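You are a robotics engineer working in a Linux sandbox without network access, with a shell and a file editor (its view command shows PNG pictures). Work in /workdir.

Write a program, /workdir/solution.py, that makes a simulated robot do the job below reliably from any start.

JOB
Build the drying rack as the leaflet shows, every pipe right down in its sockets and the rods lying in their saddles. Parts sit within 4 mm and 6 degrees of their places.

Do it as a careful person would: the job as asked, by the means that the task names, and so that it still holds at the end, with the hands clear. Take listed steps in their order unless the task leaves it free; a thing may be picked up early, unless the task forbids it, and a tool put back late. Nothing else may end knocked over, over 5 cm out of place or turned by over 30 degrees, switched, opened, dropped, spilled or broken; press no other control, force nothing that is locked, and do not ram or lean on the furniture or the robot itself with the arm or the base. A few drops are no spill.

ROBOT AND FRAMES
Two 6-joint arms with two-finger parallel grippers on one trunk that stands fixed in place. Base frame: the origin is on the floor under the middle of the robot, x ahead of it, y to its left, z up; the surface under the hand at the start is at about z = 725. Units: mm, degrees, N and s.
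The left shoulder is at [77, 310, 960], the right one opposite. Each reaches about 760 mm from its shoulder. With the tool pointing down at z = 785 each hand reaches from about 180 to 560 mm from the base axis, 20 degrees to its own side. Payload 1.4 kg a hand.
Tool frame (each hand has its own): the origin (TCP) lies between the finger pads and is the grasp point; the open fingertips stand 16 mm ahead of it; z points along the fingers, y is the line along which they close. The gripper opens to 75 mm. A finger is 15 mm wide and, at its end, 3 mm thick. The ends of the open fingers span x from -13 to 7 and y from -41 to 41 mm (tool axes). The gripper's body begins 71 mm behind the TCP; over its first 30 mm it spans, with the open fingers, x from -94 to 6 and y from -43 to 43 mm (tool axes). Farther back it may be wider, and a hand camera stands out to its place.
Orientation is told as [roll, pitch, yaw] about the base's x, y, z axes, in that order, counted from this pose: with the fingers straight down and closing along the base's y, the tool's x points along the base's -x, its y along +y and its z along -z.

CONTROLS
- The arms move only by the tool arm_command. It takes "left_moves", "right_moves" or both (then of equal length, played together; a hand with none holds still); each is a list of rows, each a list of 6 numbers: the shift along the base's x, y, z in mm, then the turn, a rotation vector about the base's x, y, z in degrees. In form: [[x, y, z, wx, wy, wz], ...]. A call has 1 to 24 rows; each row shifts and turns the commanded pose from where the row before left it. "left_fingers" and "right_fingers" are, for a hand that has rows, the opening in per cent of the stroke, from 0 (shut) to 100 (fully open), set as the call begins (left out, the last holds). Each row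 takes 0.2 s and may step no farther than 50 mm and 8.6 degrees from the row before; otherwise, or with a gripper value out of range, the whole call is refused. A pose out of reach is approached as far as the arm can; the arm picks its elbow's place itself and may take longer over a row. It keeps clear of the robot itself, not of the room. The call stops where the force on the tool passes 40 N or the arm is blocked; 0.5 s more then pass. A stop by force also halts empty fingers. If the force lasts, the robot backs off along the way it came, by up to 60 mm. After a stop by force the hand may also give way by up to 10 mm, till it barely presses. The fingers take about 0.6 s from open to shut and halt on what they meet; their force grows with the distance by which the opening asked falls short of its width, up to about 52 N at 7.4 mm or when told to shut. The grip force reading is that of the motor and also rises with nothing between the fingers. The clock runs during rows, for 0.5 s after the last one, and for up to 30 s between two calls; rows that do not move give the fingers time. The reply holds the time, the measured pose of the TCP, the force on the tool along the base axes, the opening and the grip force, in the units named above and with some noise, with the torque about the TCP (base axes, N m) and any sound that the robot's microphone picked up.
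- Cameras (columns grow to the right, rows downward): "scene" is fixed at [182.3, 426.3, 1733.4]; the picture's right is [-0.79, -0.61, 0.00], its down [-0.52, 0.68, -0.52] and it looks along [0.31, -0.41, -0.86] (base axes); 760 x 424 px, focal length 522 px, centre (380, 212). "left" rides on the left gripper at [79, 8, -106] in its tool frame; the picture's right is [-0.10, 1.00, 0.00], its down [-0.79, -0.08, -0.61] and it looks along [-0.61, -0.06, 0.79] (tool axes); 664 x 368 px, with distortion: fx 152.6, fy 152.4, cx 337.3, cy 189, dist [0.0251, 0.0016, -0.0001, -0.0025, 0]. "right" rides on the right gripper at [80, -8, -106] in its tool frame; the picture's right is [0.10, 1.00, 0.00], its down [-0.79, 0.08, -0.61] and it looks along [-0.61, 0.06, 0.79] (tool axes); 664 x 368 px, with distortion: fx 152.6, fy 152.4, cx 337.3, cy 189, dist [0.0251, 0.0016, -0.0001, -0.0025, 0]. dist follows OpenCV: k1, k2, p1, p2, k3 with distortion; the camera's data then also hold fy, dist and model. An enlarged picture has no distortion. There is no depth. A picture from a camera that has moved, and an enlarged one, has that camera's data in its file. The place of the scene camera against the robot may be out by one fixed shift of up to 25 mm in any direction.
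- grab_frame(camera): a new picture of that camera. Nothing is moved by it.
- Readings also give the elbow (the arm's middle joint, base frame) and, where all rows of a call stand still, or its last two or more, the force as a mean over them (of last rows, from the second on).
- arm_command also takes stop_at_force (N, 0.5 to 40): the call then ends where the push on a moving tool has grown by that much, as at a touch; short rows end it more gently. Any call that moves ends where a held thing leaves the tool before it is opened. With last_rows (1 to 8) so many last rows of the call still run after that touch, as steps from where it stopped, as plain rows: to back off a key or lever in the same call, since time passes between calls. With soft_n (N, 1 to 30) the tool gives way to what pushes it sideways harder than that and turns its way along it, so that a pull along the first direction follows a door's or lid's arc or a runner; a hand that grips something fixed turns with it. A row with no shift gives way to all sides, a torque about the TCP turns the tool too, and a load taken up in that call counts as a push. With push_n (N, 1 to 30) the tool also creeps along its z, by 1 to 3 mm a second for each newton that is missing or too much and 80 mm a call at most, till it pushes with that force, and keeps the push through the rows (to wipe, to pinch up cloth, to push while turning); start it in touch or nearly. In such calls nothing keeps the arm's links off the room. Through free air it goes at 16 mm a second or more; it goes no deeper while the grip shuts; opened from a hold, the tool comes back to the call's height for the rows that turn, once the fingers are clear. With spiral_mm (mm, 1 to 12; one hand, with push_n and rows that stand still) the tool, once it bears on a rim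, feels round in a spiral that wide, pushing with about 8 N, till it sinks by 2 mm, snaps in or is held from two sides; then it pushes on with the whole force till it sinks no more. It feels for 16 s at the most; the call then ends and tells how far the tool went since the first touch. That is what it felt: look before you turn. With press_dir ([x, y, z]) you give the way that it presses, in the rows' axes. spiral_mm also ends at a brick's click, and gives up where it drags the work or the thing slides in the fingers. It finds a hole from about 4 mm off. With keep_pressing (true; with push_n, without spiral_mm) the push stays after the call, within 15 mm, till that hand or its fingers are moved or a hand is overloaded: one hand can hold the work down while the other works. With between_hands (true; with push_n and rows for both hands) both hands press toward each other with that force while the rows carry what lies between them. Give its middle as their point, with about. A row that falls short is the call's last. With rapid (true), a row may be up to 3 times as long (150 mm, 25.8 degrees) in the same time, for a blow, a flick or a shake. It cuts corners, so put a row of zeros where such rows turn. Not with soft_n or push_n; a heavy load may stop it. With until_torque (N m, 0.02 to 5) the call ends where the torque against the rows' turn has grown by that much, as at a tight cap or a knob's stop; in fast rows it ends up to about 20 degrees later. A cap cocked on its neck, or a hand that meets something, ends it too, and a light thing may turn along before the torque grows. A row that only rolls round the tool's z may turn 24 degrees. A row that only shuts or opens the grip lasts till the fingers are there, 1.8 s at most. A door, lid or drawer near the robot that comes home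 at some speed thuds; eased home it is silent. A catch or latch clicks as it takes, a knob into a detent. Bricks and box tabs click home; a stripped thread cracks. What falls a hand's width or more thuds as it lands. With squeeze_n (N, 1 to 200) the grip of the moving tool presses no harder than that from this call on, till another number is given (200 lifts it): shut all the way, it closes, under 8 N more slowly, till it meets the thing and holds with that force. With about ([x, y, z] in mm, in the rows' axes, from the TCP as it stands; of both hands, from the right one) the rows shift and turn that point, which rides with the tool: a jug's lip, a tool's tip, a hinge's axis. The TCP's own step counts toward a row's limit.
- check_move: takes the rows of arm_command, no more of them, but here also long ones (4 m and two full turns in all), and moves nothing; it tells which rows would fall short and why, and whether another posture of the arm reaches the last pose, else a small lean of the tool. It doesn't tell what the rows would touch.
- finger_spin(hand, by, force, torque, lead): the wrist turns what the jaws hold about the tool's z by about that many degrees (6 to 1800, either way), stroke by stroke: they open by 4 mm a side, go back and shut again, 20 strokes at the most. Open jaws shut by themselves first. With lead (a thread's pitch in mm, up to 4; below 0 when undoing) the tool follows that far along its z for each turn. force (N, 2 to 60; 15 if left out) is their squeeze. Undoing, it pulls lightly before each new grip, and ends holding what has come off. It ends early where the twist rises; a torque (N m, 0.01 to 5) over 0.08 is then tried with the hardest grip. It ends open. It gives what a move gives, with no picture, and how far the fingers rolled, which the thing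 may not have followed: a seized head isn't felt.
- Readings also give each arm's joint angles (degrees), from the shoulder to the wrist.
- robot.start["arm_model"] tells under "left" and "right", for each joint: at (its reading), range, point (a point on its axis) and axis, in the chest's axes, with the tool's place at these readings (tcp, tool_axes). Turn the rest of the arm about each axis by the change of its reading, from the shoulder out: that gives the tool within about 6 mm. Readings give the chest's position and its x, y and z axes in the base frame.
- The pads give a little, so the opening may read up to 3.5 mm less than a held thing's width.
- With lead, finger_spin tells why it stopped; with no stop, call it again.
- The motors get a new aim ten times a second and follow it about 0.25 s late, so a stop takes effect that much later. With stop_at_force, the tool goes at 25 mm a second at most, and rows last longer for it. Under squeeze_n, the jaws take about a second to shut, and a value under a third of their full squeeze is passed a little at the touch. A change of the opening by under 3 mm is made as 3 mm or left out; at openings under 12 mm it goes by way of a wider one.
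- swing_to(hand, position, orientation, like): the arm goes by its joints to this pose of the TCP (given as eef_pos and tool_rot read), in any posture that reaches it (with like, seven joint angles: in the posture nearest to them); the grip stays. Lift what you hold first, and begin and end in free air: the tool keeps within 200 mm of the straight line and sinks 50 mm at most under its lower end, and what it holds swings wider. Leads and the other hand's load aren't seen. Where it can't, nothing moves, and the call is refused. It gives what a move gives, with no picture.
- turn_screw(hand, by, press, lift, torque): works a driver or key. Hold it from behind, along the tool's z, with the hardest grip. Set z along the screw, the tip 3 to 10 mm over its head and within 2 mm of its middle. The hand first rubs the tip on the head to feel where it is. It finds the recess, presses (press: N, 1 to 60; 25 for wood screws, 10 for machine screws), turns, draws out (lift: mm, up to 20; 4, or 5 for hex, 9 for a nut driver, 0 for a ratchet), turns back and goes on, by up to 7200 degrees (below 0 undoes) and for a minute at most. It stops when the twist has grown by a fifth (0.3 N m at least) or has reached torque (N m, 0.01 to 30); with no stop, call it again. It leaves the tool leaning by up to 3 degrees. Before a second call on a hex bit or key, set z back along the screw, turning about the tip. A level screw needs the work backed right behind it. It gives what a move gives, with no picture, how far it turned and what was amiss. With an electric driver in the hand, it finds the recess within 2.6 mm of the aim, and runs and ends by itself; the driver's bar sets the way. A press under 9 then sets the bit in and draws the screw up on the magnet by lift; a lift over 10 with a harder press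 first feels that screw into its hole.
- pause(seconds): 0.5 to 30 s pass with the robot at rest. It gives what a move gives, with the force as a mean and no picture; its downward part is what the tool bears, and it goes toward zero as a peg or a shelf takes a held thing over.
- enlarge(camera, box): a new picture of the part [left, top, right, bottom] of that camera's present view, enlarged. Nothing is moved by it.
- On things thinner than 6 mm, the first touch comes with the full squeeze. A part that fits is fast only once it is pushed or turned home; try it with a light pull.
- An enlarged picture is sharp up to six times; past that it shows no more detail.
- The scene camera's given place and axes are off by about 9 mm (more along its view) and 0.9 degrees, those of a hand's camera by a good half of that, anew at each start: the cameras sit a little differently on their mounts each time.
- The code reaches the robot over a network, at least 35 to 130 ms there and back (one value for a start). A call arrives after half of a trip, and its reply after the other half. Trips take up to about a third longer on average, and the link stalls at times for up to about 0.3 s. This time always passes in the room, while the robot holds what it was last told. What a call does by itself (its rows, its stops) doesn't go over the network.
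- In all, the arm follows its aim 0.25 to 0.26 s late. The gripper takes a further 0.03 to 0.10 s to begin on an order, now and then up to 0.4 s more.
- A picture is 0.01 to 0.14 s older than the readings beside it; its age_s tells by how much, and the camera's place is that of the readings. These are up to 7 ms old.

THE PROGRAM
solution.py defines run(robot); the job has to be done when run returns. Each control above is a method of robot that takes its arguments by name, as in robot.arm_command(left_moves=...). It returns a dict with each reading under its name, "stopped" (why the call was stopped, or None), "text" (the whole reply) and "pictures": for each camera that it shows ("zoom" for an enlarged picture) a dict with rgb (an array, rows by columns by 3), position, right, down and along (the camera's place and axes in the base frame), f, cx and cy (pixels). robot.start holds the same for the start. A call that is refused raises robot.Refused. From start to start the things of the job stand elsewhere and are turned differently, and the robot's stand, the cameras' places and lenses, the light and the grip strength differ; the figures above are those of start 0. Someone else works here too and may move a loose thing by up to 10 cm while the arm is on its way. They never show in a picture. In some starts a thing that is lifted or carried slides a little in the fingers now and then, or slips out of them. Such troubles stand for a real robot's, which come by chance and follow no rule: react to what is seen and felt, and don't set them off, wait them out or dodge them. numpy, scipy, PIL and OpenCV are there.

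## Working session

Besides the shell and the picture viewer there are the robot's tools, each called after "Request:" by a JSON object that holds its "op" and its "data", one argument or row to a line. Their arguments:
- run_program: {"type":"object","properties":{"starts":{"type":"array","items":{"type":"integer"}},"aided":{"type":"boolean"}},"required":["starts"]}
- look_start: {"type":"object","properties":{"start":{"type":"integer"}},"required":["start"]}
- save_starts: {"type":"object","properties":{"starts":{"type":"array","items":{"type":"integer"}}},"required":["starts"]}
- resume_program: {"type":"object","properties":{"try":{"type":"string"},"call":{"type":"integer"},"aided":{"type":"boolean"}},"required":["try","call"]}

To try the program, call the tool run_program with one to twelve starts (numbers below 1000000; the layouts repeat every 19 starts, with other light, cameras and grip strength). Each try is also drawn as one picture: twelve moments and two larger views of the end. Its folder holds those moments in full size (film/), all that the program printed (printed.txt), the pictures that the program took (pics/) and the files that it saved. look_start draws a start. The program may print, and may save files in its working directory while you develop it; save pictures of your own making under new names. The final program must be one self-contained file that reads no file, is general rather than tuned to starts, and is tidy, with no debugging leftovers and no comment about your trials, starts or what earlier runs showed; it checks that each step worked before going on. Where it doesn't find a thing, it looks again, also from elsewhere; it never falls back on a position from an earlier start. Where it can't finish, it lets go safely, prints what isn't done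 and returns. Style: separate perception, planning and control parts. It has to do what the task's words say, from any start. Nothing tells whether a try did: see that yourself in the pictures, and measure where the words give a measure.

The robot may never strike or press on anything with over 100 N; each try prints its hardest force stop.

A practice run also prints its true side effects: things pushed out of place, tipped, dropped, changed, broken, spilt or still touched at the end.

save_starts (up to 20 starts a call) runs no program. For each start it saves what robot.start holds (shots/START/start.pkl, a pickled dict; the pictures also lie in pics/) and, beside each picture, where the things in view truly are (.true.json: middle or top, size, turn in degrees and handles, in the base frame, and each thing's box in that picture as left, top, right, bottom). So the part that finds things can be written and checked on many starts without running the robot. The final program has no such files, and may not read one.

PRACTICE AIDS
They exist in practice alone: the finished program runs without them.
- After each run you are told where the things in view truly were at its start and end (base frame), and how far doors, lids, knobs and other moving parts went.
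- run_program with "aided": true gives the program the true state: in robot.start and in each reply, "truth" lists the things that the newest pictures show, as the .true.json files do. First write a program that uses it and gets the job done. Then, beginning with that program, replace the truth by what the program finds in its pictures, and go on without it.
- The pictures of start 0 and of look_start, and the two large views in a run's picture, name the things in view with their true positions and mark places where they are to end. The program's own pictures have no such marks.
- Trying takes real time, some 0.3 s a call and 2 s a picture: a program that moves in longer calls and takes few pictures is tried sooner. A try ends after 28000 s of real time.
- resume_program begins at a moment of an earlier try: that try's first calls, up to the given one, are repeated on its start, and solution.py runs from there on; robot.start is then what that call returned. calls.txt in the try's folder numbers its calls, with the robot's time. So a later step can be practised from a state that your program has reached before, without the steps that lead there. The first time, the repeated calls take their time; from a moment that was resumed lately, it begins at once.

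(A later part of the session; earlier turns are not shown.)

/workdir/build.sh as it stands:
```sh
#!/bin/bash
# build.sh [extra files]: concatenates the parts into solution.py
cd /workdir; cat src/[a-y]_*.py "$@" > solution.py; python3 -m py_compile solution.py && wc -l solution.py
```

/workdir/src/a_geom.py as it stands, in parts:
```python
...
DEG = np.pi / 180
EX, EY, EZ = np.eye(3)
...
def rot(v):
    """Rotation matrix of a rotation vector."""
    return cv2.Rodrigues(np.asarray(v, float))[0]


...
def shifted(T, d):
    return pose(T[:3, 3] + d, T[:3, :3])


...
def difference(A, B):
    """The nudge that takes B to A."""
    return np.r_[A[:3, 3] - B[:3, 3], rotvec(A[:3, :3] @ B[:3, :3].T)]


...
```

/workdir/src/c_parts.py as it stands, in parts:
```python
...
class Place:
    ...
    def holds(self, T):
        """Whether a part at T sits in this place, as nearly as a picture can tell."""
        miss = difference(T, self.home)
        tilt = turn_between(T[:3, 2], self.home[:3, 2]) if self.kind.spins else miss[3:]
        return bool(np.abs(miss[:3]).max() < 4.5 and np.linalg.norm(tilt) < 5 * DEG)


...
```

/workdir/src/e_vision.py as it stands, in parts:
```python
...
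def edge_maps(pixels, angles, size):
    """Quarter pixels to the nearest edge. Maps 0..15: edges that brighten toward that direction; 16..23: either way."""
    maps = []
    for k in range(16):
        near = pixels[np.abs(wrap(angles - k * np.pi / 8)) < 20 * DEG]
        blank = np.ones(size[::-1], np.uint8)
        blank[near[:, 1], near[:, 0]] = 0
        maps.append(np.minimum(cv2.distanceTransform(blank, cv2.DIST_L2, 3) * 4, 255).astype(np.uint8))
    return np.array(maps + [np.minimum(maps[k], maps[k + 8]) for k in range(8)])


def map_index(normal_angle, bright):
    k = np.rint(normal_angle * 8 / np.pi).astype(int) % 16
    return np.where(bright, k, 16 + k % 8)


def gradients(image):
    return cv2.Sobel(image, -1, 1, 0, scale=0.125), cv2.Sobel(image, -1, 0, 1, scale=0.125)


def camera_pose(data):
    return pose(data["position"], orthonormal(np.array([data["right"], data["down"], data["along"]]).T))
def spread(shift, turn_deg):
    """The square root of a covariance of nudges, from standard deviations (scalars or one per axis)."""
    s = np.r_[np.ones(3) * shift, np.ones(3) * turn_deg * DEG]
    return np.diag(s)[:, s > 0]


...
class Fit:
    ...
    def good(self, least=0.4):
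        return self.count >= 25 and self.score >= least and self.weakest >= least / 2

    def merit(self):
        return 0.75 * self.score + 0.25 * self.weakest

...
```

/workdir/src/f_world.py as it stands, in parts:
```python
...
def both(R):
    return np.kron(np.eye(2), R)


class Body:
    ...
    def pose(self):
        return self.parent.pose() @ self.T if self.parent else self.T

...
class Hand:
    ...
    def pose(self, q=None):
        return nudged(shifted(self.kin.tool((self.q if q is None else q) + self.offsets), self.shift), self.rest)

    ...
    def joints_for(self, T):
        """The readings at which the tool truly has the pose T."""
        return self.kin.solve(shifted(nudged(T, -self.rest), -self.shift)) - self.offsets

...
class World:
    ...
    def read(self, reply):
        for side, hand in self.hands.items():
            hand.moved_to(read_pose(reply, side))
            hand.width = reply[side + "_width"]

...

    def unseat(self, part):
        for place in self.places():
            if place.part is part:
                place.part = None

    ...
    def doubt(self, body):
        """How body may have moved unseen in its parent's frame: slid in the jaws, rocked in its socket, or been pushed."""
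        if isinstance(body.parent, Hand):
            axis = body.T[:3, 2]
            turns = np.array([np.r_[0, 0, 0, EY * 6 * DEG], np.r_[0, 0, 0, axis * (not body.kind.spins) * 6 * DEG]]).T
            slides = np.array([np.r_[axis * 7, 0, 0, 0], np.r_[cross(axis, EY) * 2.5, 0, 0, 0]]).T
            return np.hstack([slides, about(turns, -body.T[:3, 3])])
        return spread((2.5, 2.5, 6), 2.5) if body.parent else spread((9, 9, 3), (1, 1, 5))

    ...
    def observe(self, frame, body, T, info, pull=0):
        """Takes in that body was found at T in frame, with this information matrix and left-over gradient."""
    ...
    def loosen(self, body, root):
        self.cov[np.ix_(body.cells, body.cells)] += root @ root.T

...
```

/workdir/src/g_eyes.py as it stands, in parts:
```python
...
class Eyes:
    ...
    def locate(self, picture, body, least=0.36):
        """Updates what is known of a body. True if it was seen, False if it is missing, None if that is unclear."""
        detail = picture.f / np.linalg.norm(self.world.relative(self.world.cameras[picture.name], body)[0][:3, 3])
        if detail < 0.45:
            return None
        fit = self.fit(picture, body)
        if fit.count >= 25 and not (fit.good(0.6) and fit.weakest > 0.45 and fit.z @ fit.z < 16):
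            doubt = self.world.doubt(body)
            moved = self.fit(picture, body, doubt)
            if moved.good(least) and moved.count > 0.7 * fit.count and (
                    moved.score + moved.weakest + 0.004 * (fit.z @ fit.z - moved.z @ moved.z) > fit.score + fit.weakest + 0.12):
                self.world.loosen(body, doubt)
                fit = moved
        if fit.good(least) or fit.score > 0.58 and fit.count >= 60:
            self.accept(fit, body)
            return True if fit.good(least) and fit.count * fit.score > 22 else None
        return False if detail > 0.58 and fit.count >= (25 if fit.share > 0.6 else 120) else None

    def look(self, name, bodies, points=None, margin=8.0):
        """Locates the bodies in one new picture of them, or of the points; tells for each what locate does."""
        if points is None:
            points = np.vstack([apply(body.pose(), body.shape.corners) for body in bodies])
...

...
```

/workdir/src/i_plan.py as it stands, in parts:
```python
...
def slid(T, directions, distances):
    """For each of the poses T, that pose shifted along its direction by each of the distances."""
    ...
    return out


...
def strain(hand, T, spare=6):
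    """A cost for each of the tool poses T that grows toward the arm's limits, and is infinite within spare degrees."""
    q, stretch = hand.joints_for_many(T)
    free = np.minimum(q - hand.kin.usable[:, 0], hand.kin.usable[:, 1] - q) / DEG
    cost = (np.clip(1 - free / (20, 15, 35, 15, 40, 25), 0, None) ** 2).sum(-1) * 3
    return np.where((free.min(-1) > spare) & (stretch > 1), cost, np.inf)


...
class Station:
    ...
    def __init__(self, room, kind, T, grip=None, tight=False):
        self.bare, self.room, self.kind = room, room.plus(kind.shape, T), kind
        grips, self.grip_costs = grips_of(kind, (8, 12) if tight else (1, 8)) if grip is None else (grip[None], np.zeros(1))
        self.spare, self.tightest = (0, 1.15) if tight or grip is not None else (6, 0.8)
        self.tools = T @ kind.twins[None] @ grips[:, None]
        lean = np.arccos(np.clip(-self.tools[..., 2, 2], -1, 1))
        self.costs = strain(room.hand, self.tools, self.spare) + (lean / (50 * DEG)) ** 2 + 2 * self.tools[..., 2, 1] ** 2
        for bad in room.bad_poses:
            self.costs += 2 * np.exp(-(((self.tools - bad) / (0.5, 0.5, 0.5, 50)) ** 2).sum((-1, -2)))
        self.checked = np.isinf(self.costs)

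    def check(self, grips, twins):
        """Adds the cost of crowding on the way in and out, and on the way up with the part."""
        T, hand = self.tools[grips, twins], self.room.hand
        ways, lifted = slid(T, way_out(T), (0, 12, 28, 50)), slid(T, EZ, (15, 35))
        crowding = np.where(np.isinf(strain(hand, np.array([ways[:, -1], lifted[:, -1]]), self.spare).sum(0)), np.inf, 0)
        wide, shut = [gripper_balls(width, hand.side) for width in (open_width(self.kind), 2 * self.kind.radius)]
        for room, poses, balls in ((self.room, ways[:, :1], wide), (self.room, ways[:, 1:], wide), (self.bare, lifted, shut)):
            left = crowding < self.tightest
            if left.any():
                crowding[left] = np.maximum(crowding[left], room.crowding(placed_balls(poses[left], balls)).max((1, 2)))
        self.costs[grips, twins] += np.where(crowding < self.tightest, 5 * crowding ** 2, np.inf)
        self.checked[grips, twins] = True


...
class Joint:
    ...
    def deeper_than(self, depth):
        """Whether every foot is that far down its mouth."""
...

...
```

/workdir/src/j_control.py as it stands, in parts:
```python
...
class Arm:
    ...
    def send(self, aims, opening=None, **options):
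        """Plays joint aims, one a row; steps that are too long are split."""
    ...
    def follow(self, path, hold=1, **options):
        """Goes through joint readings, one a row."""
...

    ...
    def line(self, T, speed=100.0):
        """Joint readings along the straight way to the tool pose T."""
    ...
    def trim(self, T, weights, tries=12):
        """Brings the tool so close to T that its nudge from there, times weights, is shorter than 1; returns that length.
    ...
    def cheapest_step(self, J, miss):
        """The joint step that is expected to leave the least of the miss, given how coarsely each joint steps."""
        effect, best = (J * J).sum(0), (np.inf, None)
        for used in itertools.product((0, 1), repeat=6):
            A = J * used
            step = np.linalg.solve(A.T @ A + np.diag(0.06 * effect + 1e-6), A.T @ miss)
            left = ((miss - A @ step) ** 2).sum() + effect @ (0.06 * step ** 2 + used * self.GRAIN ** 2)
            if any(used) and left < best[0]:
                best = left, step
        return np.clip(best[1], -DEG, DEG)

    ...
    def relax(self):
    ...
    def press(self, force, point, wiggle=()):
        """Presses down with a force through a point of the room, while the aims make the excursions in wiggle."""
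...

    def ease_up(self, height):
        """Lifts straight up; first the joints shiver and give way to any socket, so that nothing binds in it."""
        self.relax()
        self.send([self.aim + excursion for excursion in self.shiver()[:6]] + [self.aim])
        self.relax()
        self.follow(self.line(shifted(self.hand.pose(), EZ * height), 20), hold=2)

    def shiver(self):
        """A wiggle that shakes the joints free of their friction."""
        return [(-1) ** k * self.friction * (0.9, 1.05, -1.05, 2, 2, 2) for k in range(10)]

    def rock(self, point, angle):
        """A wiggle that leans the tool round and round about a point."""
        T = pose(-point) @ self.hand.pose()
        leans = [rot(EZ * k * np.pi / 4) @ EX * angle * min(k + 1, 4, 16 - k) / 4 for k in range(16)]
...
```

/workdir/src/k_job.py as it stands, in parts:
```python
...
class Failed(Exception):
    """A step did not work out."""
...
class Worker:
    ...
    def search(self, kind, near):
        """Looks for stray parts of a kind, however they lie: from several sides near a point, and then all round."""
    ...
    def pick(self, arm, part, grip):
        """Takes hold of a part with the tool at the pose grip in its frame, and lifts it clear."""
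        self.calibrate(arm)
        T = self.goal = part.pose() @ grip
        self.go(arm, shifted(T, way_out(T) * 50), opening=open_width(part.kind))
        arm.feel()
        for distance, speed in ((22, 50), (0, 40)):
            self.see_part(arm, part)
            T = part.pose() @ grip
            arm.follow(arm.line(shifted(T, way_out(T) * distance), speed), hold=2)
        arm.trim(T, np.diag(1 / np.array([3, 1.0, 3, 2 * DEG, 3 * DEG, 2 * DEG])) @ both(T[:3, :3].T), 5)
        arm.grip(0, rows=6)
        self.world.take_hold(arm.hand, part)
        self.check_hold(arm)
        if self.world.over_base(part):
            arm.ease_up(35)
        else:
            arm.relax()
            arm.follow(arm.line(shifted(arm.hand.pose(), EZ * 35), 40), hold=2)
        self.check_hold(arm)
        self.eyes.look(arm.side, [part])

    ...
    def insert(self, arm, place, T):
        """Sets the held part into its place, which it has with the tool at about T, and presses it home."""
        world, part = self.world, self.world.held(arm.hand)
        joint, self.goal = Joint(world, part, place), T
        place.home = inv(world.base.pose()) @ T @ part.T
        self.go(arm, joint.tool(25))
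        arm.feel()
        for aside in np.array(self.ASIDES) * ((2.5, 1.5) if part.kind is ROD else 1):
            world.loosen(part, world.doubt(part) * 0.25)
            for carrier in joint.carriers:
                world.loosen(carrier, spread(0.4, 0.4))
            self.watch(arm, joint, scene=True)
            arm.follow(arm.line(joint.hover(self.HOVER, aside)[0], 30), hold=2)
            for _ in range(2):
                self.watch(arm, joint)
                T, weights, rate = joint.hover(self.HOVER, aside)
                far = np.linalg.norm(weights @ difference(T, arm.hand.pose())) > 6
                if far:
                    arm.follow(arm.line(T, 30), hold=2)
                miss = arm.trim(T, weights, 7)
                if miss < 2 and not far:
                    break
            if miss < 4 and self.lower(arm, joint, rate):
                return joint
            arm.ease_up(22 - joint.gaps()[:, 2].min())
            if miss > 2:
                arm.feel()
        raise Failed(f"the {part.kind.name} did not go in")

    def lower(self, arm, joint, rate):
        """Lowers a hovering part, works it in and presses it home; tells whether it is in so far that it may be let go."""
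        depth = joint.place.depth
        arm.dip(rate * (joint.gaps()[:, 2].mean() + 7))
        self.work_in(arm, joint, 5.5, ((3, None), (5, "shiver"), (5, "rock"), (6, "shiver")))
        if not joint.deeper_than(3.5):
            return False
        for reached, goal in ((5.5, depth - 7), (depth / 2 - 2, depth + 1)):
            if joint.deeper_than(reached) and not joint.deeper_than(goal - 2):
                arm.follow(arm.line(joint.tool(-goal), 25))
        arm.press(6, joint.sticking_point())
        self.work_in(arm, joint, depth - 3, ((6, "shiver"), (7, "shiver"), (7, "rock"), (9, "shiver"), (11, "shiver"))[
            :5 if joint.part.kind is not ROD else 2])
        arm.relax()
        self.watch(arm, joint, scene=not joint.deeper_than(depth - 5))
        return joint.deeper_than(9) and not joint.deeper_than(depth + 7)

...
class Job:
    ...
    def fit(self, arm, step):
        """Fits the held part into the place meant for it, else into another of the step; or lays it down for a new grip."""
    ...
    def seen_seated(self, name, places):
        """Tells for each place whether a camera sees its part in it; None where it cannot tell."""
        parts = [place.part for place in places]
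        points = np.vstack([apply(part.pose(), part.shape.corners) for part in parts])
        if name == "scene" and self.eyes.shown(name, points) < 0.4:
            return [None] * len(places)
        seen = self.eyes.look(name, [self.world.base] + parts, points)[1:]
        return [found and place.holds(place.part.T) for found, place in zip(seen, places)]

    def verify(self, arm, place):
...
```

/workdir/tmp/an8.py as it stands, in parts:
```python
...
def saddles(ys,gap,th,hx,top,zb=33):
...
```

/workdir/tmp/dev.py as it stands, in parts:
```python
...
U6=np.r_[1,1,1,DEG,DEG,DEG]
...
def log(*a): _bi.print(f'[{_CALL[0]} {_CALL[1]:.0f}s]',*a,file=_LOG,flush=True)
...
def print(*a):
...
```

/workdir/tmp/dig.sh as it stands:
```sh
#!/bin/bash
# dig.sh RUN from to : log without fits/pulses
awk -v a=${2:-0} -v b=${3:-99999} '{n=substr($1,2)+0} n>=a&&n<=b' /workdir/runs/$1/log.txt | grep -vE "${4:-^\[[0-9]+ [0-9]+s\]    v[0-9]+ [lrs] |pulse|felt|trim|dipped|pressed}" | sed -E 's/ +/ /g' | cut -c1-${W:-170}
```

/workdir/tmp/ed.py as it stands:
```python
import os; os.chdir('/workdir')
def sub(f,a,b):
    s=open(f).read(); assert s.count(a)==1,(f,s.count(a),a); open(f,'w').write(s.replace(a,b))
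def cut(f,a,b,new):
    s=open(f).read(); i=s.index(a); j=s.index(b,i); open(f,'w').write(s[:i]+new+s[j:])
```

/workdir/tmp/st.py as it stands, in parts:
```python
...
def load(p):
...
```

```bash
cd /workdir; W=170 tmp/dig.sh 023_start226 194 212 'xxxx' | head -60; sed -n '195,212p' runs/023_start226/calls.txt | cut -c1-150; cat tmp/p1.py | head -30
```

```text
[194 340s] v56 l f257 base s0.90 w0.87 n62 sh0.23 z0.3 d[ 0.1 0.1 0.2 -0.1 0. 0. ]
[194 340s] v56 l f257 tee rail#21 s0.73 w0.69 n311 sh0.98 z0.9 d[ 0.7 0.1 -0.8 0.3 -0.1 -0.2]
[194 340s] SEATED left [True] [-0.1 -0.2 0.3 0.3 -0. ]
[194 340s] PICK left tee rail#21 [443.2 116.3 862.3] lean 44 grip [-3. 0. 1.] seated
[197 348s] felt [0.36 0.84 0.86 0.94 0.61 0.62]
[198 348s] v57 l f226 tee rail#21 s0.66 w0.65 n217 sh0.88 z1.9 d[ 0.8 -2.6 -0.1 -0.3 -0.1 0. ]
[200 349s] v58 l f226 tee rail#21 s0.60 w0.56 n249 sh0.95 z2.4 d[ 1.1 1.3 0. -0.1 -0.1 0.1]
[201 351s] trim 1.0 -> 1.0 in 0
[202 353s] EASEUP 35
[207 360s] v59 l f241 tee rail#21 s0.67 w0.65 n212 sh0.73 z1.0 d[ 0.2 0.3 -0.2 0. 0.8 0.3]
[207 360s] picked w 19.9 [-3.2 0. 0.6]
[207 360s] INSERT left tee rail [-120. 0. 137.] [672.7 46. 862. ]
[210 367s] felt [0.4 1.35 1.55 1.39 0.75 0.54]
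[211 367s] v60 l f218 base s0.79 w0.77 n99 sh0.37 z2.5 d[ 0.7 -3.8 0.4 -0.4 -0. -0.1]
[211 367s] v60 l f218 long pipe#12 s0.80 w0.80 n34 sh0.35 z0.6 d[ 0. -0.4 -0.1 0. -0.2 -0. ]
[211 367s] v60 l f218 long pipe#10 s0.83 w0.83 n22 sh0.32 z0.7 d[ 0.6 -0.1 -0.1 -0. -0.1 0. ]
[211 367s] v60 l f218 tee rail#21 s0.63 w0.59 n190 sh0.74 z0.2 d[-0. 0.1 0.1 -0. 0. 0. ]
195 343.8 s arm_command
196 346.0 s arm_command
197 347.6 s arm_command
198 347.6 s enlarge
199 349.3 s arm_command
200 349.4 s enlarge
201 351.2 s arm_command
202 353.2 s arm_command
203 354.2 s arm_command
204 356.2 s arm_command
205 357.2 s arm_command
206 360.0 s arm_command
207 360.0 s enlarge
208 363.4 s arm_command
209 365.6 s arm_command
210 367.2 s arm_command
211 367.3 s enlarge
212 369.1 s arm_command
CAP=700;REAL=500
def _exact_send(self, aims, opening=None, **options):
    sag=self.sent-self.aim;self.aim=self.sent
    try: _old_send(self,np.array(aims)+sag,opening,**options)
    finally: self.sent=self.aim;self.aim=self.sent-sag
_old_send=Arm.send
def _run(robot):
    job=Job(robot);arm=job.arms['left'];h=arm.hand;arm.sent=arm.aim.copy()
    def test(tag):
        rng=np.random.default_rng(1)
        for q3,q2,q4 in ((60,35,55),(45,42,62),(36,46,66)):
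            q=np.array([-15,q2,q3,q4,85,0])*DEG;qa=q+np.array([0,3,-9,6,0,0])*DEG*0+np.array([0,-3,0,0,0,0])*DEG
            arm.travel([h.q,qa]);arm.feel();arm.follow(np.linspace(h.q,q,5)[1:],hold=2);e0=(h.q-q)/DEG;E=[]
            for k in range(8):
                step=np.array([0,1,1,1,0,0])*rng.choice([-.4,-.2,0,.2,.4],6)*DEG
                if not step.any(): step[1]=.3*DEG
                q0=h.q.copy();arm.pulse(step);E.append((h.q-q0-step)/DEG)
            print(tag,q3,'z',round(h.pose()[2,3]),'sag',np.array2string((arm.sent-arm.aim)/DEG,precision=2) if tag!='old' else '','fr',np.array2string(arm.friction[1:4]/DEG,precision=2),'follow',np.array2string(e0[1:4],precision=2),'rms',np.array2string(np.sqrt((np.array(E)**2).mean(0))[1:4],precision=2))
    Arm.send=_exact_send;test('exact')
    arm.travel([h.q,np.array([-15,25,80,60,85,0])*DEG]);r=arm.reply
    r=robot.swing_to(hand='left',position=r['left_eef_pos'],orientation=r['left_tool_rot']);sag=arm.sent-arm.aim;arm.sent=h.q.copy();arm.aim=arm.sent-sag
    print('swing',(np.array(r['left_eef_pos'])-arm.reply['left_eef_pos']),r['text'][:150]);arm.take(r)
    test('sync')
    Arm.send=_old_send;test('old')
```

```bash
cd /workdir; cat > tmp/p2.py <<'E'
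CAP=900;REAL=900
RESUME='023_start226/s194.pkl'
def experiment(job):
    arm=job.arms['left'];h=arm.hand;r=_W[0].start;job.world.read(r)
    M=np.load('/workdir/runs/023_start226/mot.npy');m=M[(M[:,0]==202)&(M[:,1]==1)][-1]
    arm.aim=m[2:8].copy();arm.friction=np.array([0.36,0.84,0.86,0.94,0.61,0.62])*DEG
    def tr(r):
        t=r.get('truth');t=t['things'] if isinstance(t,dict) else t
        P=[(round(x['centre'][2]-802,1)) for x in t if 'long' in x['name'] and x['centre'][0]<520 and x['centre'][2]>795]
        R=[np.array(x['centre']) for x in t if ('tee' in x['name'].lower() or 'rail' in x['name']) and x['centre'][2]>850]
        return P,R[0] if R else np.zeros(3)
    t=r.get('truth');t=t['things'] if isinstance(t,dict) else t
    log([(x['name'],x['centre']) for x in t])
    T0=h.pose();R0=tr(r)[1]
    for k in range(15):
        mode=['straight','helix','rosette'][k%3]
        arm.relax();arm.send([arm.aim+e for e in arm.shiver()[:6]]+[arm.aim]);arm.relax()
        T=h.pose();out=[]
        if mode=='straight':
            arm.follow(arm.line(shifted(T,EZ*16),20),hold=2)
        else:
            path=[]
            for i in range(1,22):
                if mode=='helix': d=rot(EZ*i*np.pi/4)@EX*min(i,3,21-i)
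                else: d=rot(EZ*i*0.45)@EX*3*np.sin(i*np.pi/3)
                path.append(h.joints_for(shifted(T,d+EZ*16*i/21)))
            arm.follow(np.array(path),hold=2)
        P,R=tr(arm.reply);print(mode,P,R-R0,(difference(h.pose(),T0)/U6))
        arm.follow(arm.line(shifted(T0,-EZ*1),20),hold=2)
        arm.press(6,T0[:3,3],arm.shiver());arm.relax()
        P,R=tr(arm.reply);log('back',P,R-R0)
        if abs((R-R0)[2])>3: print('not back');break
E
./build.sh tmp/dev.py tmp/p2.py; ls runs | tail -3
```

```text
2443 solution.py
023_start227
024_start1
024_start2
```

Request:
{"op": "resume_program", "data": {
  "try": "023_start226",
  "call": 202,
  "aided": true
}}

```text
start 226: the program ran to its end; ended at 562 s after 105 calls; force stops 0; side effects: rack long rail1 is still touched; picture: runs/025_start226/film.png
truly, at the start (base frame, mm): drying rack base middle [556.0, 81.0, 745.0], turned -17.0 degrees; long pipe middle [565.0, 333.0, 794.0], turned -90.0 degrees; long pipe middle [565.0, 277.0, 794.0], turned -90.0 degrees; long pipe middle [625.0, 333.0, 794.0], turned -90.0 degrees; long pipe middle [625.0, 277.0, 794.0], turned -90.0 degrees; tee rail middle [589.0, 418.0, 750.0], turned -92.0 degrees; drying rod middle [527.0, -136.0, 748.0], turned 8.0 degrees; tee rail middle [525.0, 521.0, 750.0], turned 62.0 degrees; drying rod middle [532.0, -175.0, 748.0], turned 8.0 degrees; short pipe middle [445.0, 333.0, 779.0], turned -90.0 degrees; short pipe middle [445.0, 277.0, 779.0], turned -90.0 degrees; short pipe middle [505.0, 333.0, 779.0], turned -90.0 degrees; short pipe middle [505.0, 277.0, 779.0], turned -90.0 degrees; elbow rail middle [677.0, -368.0, 750.0], turned 89.0 degrees; drying rod middle [537.0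, -215.0, 748.0], turned 8.0 degrees; elbow rail middle [479.0, -398.0, 750.0], turned 8.0 degrees
truly, at the end (base frame, mm): drying rack base middle [556.0, 81.0, 745.0], turned -17.0 degrees; long pipe middle [648.0, -31.0, 802.0], turned -87.0 degrees; long pipe middle [419.0, 39.0, 803.0], turned 73.0 degrees; long pipe middle [694.0, 123.0, 802.0], turned -69.0 degrees; long pipe middle [466.0, 192.0, 803.0], turned 163.0 degrees; tee rail middle [589.0, 418.0, 750.0], turned -92.0 degrees; drying rod middle [527.0, -136.0, 748.0], turned 8.0 degrees; tee rail middle [445.0, 115.0, 865.0], turned -17.0 degrees; drying rod middle [532.0, -175.0, 748.0], turned 8.0 degrees; short pipe middle [445.0, 333.0, 779.0], turned -90.0 degrees; short pipe middle [445.0, 277.0, 779.0], turned -90.0 degrees; short pipe middle [505.0, 333.0, 779.0], turned -90.0 degrees; short pipe middle [505.0, 277.0, 779.0], turned -90.0 degrees; elbow rail middle [677.0, -368.0, 750.0], turned 89.0 degrees; drying rod middle [537.0, -215.0, 748.0], turned 8.0 degrees; elbow rail middle [479.0, -398.0, 750.0], turned 8.0 degrees
[198] straight [1.0, 9.0] [-3.  1.  9.] [-3.7  1.3  9.   0.4  0.8 -0.1]
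[205] helix [1.0, 1.0] [-4.  3.  7.] [-4.5  2.4  7.2  0.6  1.5 -0.1]
[212] rosette [8.0, 10.0] [-3.  1.  9.] [-3.8  1.5  9.   0.5  0.7 -0.5]
[219] straight [1.0, 5.0] [-4.  1.  7.] [-4.   1.5  7.4  0.2  0.7 -0.4]
[226] helix [1.0, 4.0] [-4.  3.  8.] [-4.3  2.8  7.8  0.2  1.6 -0.6]
[233] rosette [1.0, 1.0] [-1.  3. 12.] [-2.4  2.8 11.9  0.   0.7 -0.3]
[240] straight [1.0, 1.0] [-1.  1.  7.] [-1.9  0.6  7.9  0.2  1.2 -0.1]
[247] helix [1.0, 1.0] [-1.  2.  8.] [-2.   1.3  8.   0.3  1.5  0. ]
[254] rosette [1.0, 1.0] [-1.  1.  9.] [-1.4  1.2  8.5  0.3  1.5 -0.1]
[261] straight [1.0, 1.0] [-1.  2.  9.] [-2.3  0.9  9.5  0.3  1.  -0.3]
[268] helix [1.0, 1.0] [-3.  2.  7.] [-3.8  1.9  7.   0.1  1.2 -0.3]
[275] rosette [1.0, 1.0] [-3.  2. 11.] [-3.8  1.5 10.9 -0.1  0.8  0.2]
[282] straight [1.0, 1.0] [-2.  1.  8.] [-3.3  0.8  7.9  0.1  0.8 -0.2]
[289] helix [1.0, 1.0] [-3.  3.  6.] [-4.   3.   6.   0.3  1.1  0. ]
[296] rosette [1.0, 1.0] [-3.  2.  9.] [-3.4  1.8  9.1  0.1  0.8 -0.1]
```

```bash
cd /workdir; python3 - <<'E'
exec(open('/workdir/tmp/ed.py').read())
f='tmp/p2.py'
cut(f,"    for k in range(15):","        P,R=tr(arm.reply);print","""    for k in range(16):
        mode=['dither','steps','dither2','big'][k%4]
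        arm.relax();arm.send([arm.aim+e for e in arm.shiver()[:6]]+[arm.aim]);arm.relax()
        T=h.pose();out=[];F=np.maximum(arm.friction,arm.FRICTION)
        line=lambda a,b,n:np.array([h.joints_for(shifted(T,EZ*z)) for z in np.linspace(a,b,n)])
        if mode=='dither':
            P=line(0,16,16);arm.send([q+(-1)**i*F*(1.0,1.2,-1.2,2,2,2) for i,q in enumerate(P)]+[P[-1]])
        elif mode=='big':
            P=line(0,16,16);arm.send([q+(-1)**i*F*(1.5,2,-2,2.5,2.5,2.5) for i,q in enumerate(P)]+[P[-1]])
        elif mode=='dither2':
            P=line(0,16,16);S=np.sign(P[-1]-P[0])*F*0.7;arm.send([q+S+(-1)**i*F*(1.0,1.2,-1.2,2,2,2) for i,q in enumerate(P)]+[P[-1]+S])
        else:
            lead=np.zeros(6)
            for z in (4,8,12,16):
                q=h.joints_for(shifted(T,EZ*z));S=np.sign(q-h.joints_for(T))*arm.friction
                arm.send([q+S+lead]*2);lead+=0.8*(q-h.q);out.append(tr(arm.reply)[0])
            log(out,lead/DEG)
""")
E
./build.sh tmp/dev.py tmp/p2.py
```

```text
2447 solution.py
```

Request:
{"op": "resume_program", "data": {
  "try": "023_start226",
  "call": 202,
  "aided": true
}}

```text
start 226: the program ran to its end; ended at 577 s after 124 calls; force stops 0; side effects: rack long rail1 is still touched; picture: runs/026_start226/film.png
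truly, at the start (base frame, mm): drying rack base middle [556.0, 81.0, 745.0], turned -17.0 degrees; long pipe middle [565.0, 333.0, 794.0], turned -90.0 degrees; long pipe middle [565.0, 277.0, 794.0], turned -90.0 degrees; long pipe middle [625.0, 333.0, 794.0], turned -90.0 degrees; long pipe middle [625.0, 277.0, 794.0], turned -90.0 degrees; tee rail middle [589.0, 418.0, 750.0], turned -92.0 degrees; drying rod middle [527.0, -136.0, 748.0], turned 8.0 degrees; tee rail middle [525.0, 521.0, 750.0], turned 62.0 degrees; drying rod middle [532.0, -175.0, 748.0], turned 8.0 degrees; short pipe middle [445.0, 333.0, 779.0], turned -90.0 degrees; short pipe middle [445.0, 277.0, 779.0], turned -90.0 degrees; short pipe middle [505.0, 333.0, 779.0], turned -90.0 degrees; short pipe middle [505.0, 277.0, 779.0], turned -90.0 degrees; elbow rail middle [677.0, -368.0, 750.0], turned 89.0 degrees; drying rod middle [537.0, -215.0, 748.0], turned 8.0 degrees; elbow rail middle [479.0, -398.0, 750.0], turned 8.0 degrees
truly, at the end (base frame, mm): drying rack base middle [556.0, 81.0, 745.0], turned -17.0 degrees; long pipe middle [648.0, -31.0, 802.0], turned -87.0 degrees; long pipe middle [421.0, 39.0, 803.0], turned 73.0 degrees; long pipe middle [694.0, 123.0, 802.0], turned -69.0 degrees; long pipe middle [468.0, 192.0, 803.0], turned -167.0 degrees; tee rail middle [589.0, 418.0, 750.0], turned -92.0 degrees; drying rod middle [527.0, -136.0, 748.0], turned 8.0 degrees; tee rail middle [448.0, 115.0, 866.0], turned -17.0 degrees; drying rod middle [532.0, -175.0, 748.0], turned 8.0 degrees; short pipe middle [445.0, 333.0, 779.0], turned -90.0 degrees; short pipe middle [445.0, 277.0, 779.0], turned -90.0 degrees; short pipe middle [505.0, 333.0, 779.0],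 turned -90.0 degrees; short pipe middle [505.0, 277.0, 779.0], turned -90.0 degrees; elbow rail middle [677.0, -368.0, 750.0], turned 89.0 degrees; drying rod middle [537.0, -215.0, 748.0], turned 8.0 degrees; elbow rail middle [479.0, -398.0, 750.0], turned 8.0 degrees
[198] dither [8.0, 7.0] [-3.  1.  8.] [-4.1  1.6  8.4  0.3  0.9 -0.2]
[208] steps [1.0, 1.0] [ 2. -1. 15.] [ 0.9 -1.8 15.8 -0.1 -0.2 -0.1]
[215] dither2 [1.0, 1.0] [-1.  0. 16.] [-1.5  0.7 16.4 -0.   0.1 -0.7]
[222] big [1.0, 1.0] [-2.  3. 12.] [-3.1  2.  12.1  0.2  0.6 -0.2]
[229] dither [1.0, 1.0] [-3.  2.  6.] [-4.   0.5  6.1  0.2  1.1 -0.3]
[239] steps [1.0, 1.0] [ 2.  0. 15.] [ 1.1  0.2 15.2 -0.3 -0.1 -0.6]
[246] dither2 [1.0, 1.0] [ 1. -1. 15.] [ 0.1 -0.9 15.1 -0.3 -0.1 -0.6]
[253] big [0.0, 1.0] [-1.  0. 11.] [-2.5 -1.1 10.8  0.   0.8 -0.2]
[260] dither [1.0, 1.0] [-3.  2.  7.] [-4.  -0.1  6.9  0.   0.5 -0.2]
[270] steps [1.0, 1.0] [ 4. -2. 18.] [ 4.  -2.1 18.2 -0.5 -0.3 -0.2]
[277] dither2 [1.0, 1.0] [ 0. -1. 15.] [-1.1 -2.3 15.8 -0.2  0.1 -0.5]
[284] big [1.0, 1.0] [ 0.  1. 11.] [-1.7 -1.  10.9  0.2  0.7 -0.2]
[291] dither [1.0, 1.0] [-3.  1.  4.] [-3.3  1.5  4.7  0.4  1.3 -0.1]
[301] steps [1.0, 1.0] [ 4. -2. 16.] [ 3.2 -3.3 16.6 -0.4 -0.2 -0.3]
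[308] dither2 [1.0, 1.0] [ 2.  0. 14.] [ 1.8 -0.2 14.7 -0.3 -0.3 -0.8]
[315] big [1.0, 1.0] [ 1.  1. 13.] [ 0.3  1.3 13.1 -0.5  0.6 -0.3]
```

```bash
cd /workdir; python3 - <<'E'
exec(open('/workdir/tmp/ed.py').read())
f='src/i_plan.py'
sub(f,"(20, 15, 35, 15, 40, 25)","(20, 15, 45, 15, 40, 25)")
sub(f,"""        self.costs = strain(room.hand, self.tools, self.spare) + (lean / (50 * DEG)) ** 2 + 2 * self.tools[..., 2, 1] ** 2
""","""        self.costs = strain(room.hand, pose(EZ * 25) @ self.tools, self.spare)
        self.costs += (lean / (50 * DEG)) ** 2 + 2 * self.tools[..., 2, 1] ** 2
""")
sub(f,"""slid(T, EZ, (15, 35))
        crowding = np.where(np.isinf(strain(hand, np.array([ways[:, -1], lifted[:, -1]]), self.spare).sum(0)), np.inf, 0)
""","""slid(T, EZ, (15, 35, 48))
        crowding = np.where(np.isinf(strain(hand, np.array([T, ways[:, -1], lifted[:, -1]]), self.spare).sum(0)), np.inf, 0)
""")
f='src/j_control.py'
sub(f,"return np.clip(best[1], -DEG, DEG)","return best[1] / max(1, np.abs(best[1]).max() / DEG)")
cut(f,"    def ease_up(self","    def shiver(self",'''    def ease_up(self, height):
        """Lifts straight up so that nothing binds in a socket: the joints shiver all the while, first give way to
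        the socket, and then rise in stages, each of which makes up for what the last fell short."""
        self.relax()
        self.send([self.aim + excursion for excursion in self.shiver()[:6]] + [self.aim])
        self.relax()
        start, q, lead = self.hand.pose(), self.hand.q, np.zeros(6)
        for rise in [rise for rise in (4, 9, 15, 22) if rise < height - 3] + [max(height, 0)]:
            goal = self.hand.joints_for(shifted(start, EZ * rise))
            aim = goal + lead + np.clip((goal - q) / (0.05 * DEG), -1, 1) * self.friction * 0.8
            self.send([aim + excursion for excursion in self.shiver()[:2]] + [aim])
            lead += 0.6 * (goal - self.hand.q)

''')
f='src/f_world.py'
sub(f,"return spread((2.5, 2.5, 6), 2.5) if body.parent else spread((9, 9, 3), (1, 1, 5))","return spread((3, 3, 0.4), 2.5) if body.parent else spread((9, 9, 1), (0.5, 0.5, 5))")
sub(f,'''    def unseat(self, part):''','''    def settle(self, place):
        """A part has been seen in its place, so it rests on the bottom of its sockets or saddles."""
        self.observe(self.base, place.part, shifted(place.home, EZ * 0.5), np.diag([0, 0, 4.0, 0, 0, 0]))

    def unseat(self, part):''')
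f='src/k_job.py'
sub(f,"world.loosen(carrier, spread(0.4, 0.4))","world.loosen(carrier, spread((0.4, 0.4, 0), 0.4))")
sub(f,"return joint.deeper_than(9) and","return joint.deeper_than(0.45 * depth) and")
sub(f,"""        seen = self.eyes.look(name, [self.world.base] + parts, points)[1:]
        return [found and place.holds(place.part.T) for found, place in zip(seen, places)]
""","""        for part in parts:
            self.world.loosen(part, spread((0, 0, 2.5), 0))
        seen = self.eyes.look(name, [self.world.base] + parts, points)[1:]
        verdicts = [found and place.holds(place.part.T) for found, place in zip(seen, places)]
        for place, verdict in zip(places, verdicts):
            if verdict is not False:
                self.world.settle(place)
        return verdicts
""")
sub(f,"""        arm.trim(T, np.diag(1 / np.array([3, 1.0, 3, 2 * DEG, 3 * DEG, 2 * DEG])) @ both(T[:3, :3].T), 5)
""","""        if arm.trim(T, np.diag(1 / np.array([3, 1.0, 3, 2 * DEG, 3 * DEG, 2 * DEG])) @ both(T[:3, :3].T), 5) > 3.5:
            raise Failed(f"the hand did not get round the {part.kind.name}")
""")
f='src/g_eyes.py'
sub(f,"""            if moved.good(least) and moved.count > 0.7 * fit.count and (
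                    moved.score + moved.weakest + 0.004 * (fit.z @ fit.z - moved.z @ moved.z) > fit.score + fit.weakest + 0.12):
""","""            bar = 0 if body.parent else body.kind.merit if body.kind else 0.5
            gain = moved.score + moved.weakest - fit.score - fit.weakest + 0.004 * (fit.z @ fit.z - moved.z @ moved.z)
            if moved.good(least) and moved.merit() > bar and moved.count > 0.7 * fit.count and gain > 0.12:
""")
E
cat tmp/t15.py; grep -n "CONFIRM" runs/023_start209/log.txt | cut -c1-150 | head -30; ls runs/023_start209/*.pkl | xargs -n1 basename | tr '\n' ' '
(cd tmp; seq 0 18 | OMP_NUM_THREADS=1 xargs -P 1 -n 1 python3 t13.py > t13.out 2>&1 &) 
```

```text
exec(open('/workdir/tmp/st.py').read())
def pic(run,n,w,name):
    p=Picture(picture(run,n));p.name=name
    if name in w.hands: h=w.hands[name];h.moved_to(p.read@inv(h.read_mount))
    return p
run='023_start224'
j=load(run+'/s607.pkl');w=j.world;h=w.hands['right'];part=w.held(h);place=j.target
T=held_at(w,part,w.base.pose()@place.T)[1];place.home=inv(w.base.pose())@T@part.T
jo=Joint(w,part,place)
def show(t):
    B=inv(w.base.pose())
    print(t,'gaps',jo.gaps().ravel(),'mouth',(apply(B,jo.mouths())-place.mouths).ravel(),'rod',(B@part.pose())[:3,3],'inhand',part.T[:3,3],'base',w.base.T[:3,3],np.degrees(w.base.T[2,:2]))
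    print('    rails',[ (difference(c.part.T,c.home)/U6).round(1) for c in place.carriers],'rest',h.rest/U6)
show('start')
print(np.degrees(h.offsets),h.shift,w.cameras['scene'].pose()[:3,3]-camera_pose(picture(run,155))[:3,3])
w.loosen(part, w.doubt(part) * 0.25)
for c in jo.carriers: w.loosen(c, spread(0.4, 0.4))
for n,name in ((154,'right'),(155,'scene'),(156,'right'),(157,'right'),(158,'scene')):
    p=pic(run,n,w,name)
    r=[j.eyes.locate(p,b) for b in [w.base]+jo.carriers+[part]]
    show(str((n,r)))
346:[82 268s] CONFIRM? elbow rail#24 [ 552.3 -556.2  750.7] [-0.9 -0.4  0. ]
348:[82 268s] CONFIRMED False [ 552.3 -556.2  750.7] [-0.9 -0.4  0. ] [-0.  0.  1.]
866:[535 1029s] CONFIRM? elbow rail#20 [ 406.6 -503.7  751.2] [1. 0. 0.]
872:[541 1044s] CONFIRMED False [ 406.8 -506.   749.6] [1. 0. 0.] [-0.  0.  1.]
873:[541 1044s] CONFIRM? elbow rail#20 [ 552.1 -556.8  750.7] [-0.9 -0.4 -0. ]
875:[541 1044s] CONFIRMED False [ 552.1 -556.8  750.7] [-0.9 -0.4 -0. ] [ 0. -0.  1.]
881:[542 1044s] CONFIRM? elbow rail#20 [ 384.4 -485.8  964.7] [ 0.2 -1.  -0.2]
885:[546 1061s] CONFIRMED False [ 384.4 -485.8  964.7] [ 0.2 -1.  -0.2] [-0.1 -0.2  1. ]
913:[562 1147s] CONFIRM? elbow rail#20 [ 399.9 -476.6  757.4] [ 1.  -0.1  0. ]
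920:[568 1168s] CONFIRMED False [ 405.4 -503.5  748.6] [1. 0. 0.] [-0.  0.  1.]
927:[575 1194s] CONFIRM? elbow rail#20 [279.4 396.9 748.5] [-0.  1. -0.]
931:[579 1206s] CONFIRMED False [279.4 396.9 748.5] [-0.  1. -0.] [1.  0.  0.2]
932:[579 1206s] CONFIRM? elbow rail#20 [271.7  82.9 736.5] [-0. -1.  0.]
938:[584 1219s] CONFIRMED False [271.7  82.9 736.5] [-0. -1.  0.] [-1.  -0.  -0.3]
957:[596 1265s] CONFIRM? elbow rail#20 [ 406.4 -497.   751.9] [-1.  0.  0.]
964:[602 1285s] CONFIRMED False [ 406.1 -503.8  748.7] [-1. -0. -0.] [-0.  0.  1.]
981:[619 1372s] CONFIRM? elbow rail#20 [ 552.7 -554.2  750.9] [-0.9 -0.4  0. ]
985:[623 1382s] CONFIRMED False [ 552.7 -554.2  750.9] [-0.9 -0.4  0. ] [ 0. -0.  1.]
1030:[660 1548s] CONFIRM? elbow rail#20 [289.3 323.  747.4] [-0.   1.   0.1]
1035:[665 1565s] CONFIRMED False [289.3 323.  747.4] [-0.   1.   0.1] [ 1.  -0.   0.1]
1042:[670 1586s] CONFIRM? elbow rail#20 [ 552.5 -554.9  749.9] [-0.9 -0.4  0. ]
1046:[674 1597s] CONFIRMED False [ 552.5 -554.9  749.9] [-0.9 -0.4  0. ] [-0.  0.  1.]
1047:[674 1597s] CONFIRM? elbow rail#20 [ 406.4 -499.5  755.2] [-1.  0.  0.]
1054:[680 1608s] CONFIRMED False [ 405.2 -502.4  752.2] [-1. -0.  0.] [0. 0. 1.]
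s113.pkl s135.pkl s149.pkl s180.pkl s192.pkl s216.pkl s231.pkl s253.pkl s265.pkl s292.pkl s304.pkl s320.pkl s333.pkl s355.pkl s366.pkl s389.pkl s400.pkl s423.pkl s438.pkl s455.pkl s467.pkl s489.pkl s503.pkl s525.pkl s590.pkl s642.pkl s99.pkl 
```

```bash
cd /workdir; python3 - <<'E'
import glob,re,numpy as np
a=[]
for f in glob.glob('runs/02[13]_*/log.txt'):
    pick=False
    for l in open(f):
        if 'PICK' in l: pick=True
        elif 'INSERT' in l: pick=False
        elif pick and ' trim ' in l: a.append(float(re.search(r'-> ([\d.]+)',l).group(1)))
a=np.sort(a);print(len(a),a[-25:])
E
```

```text
337 [ 1.   1.   1.   1.   1.   1.   1.   1.   1.   1.   1.   1.   1.   1.
  1.1  1.3  1.7  1.8  2.5  5.6 11.4 13.3 21.5 38.6 53.6]
```

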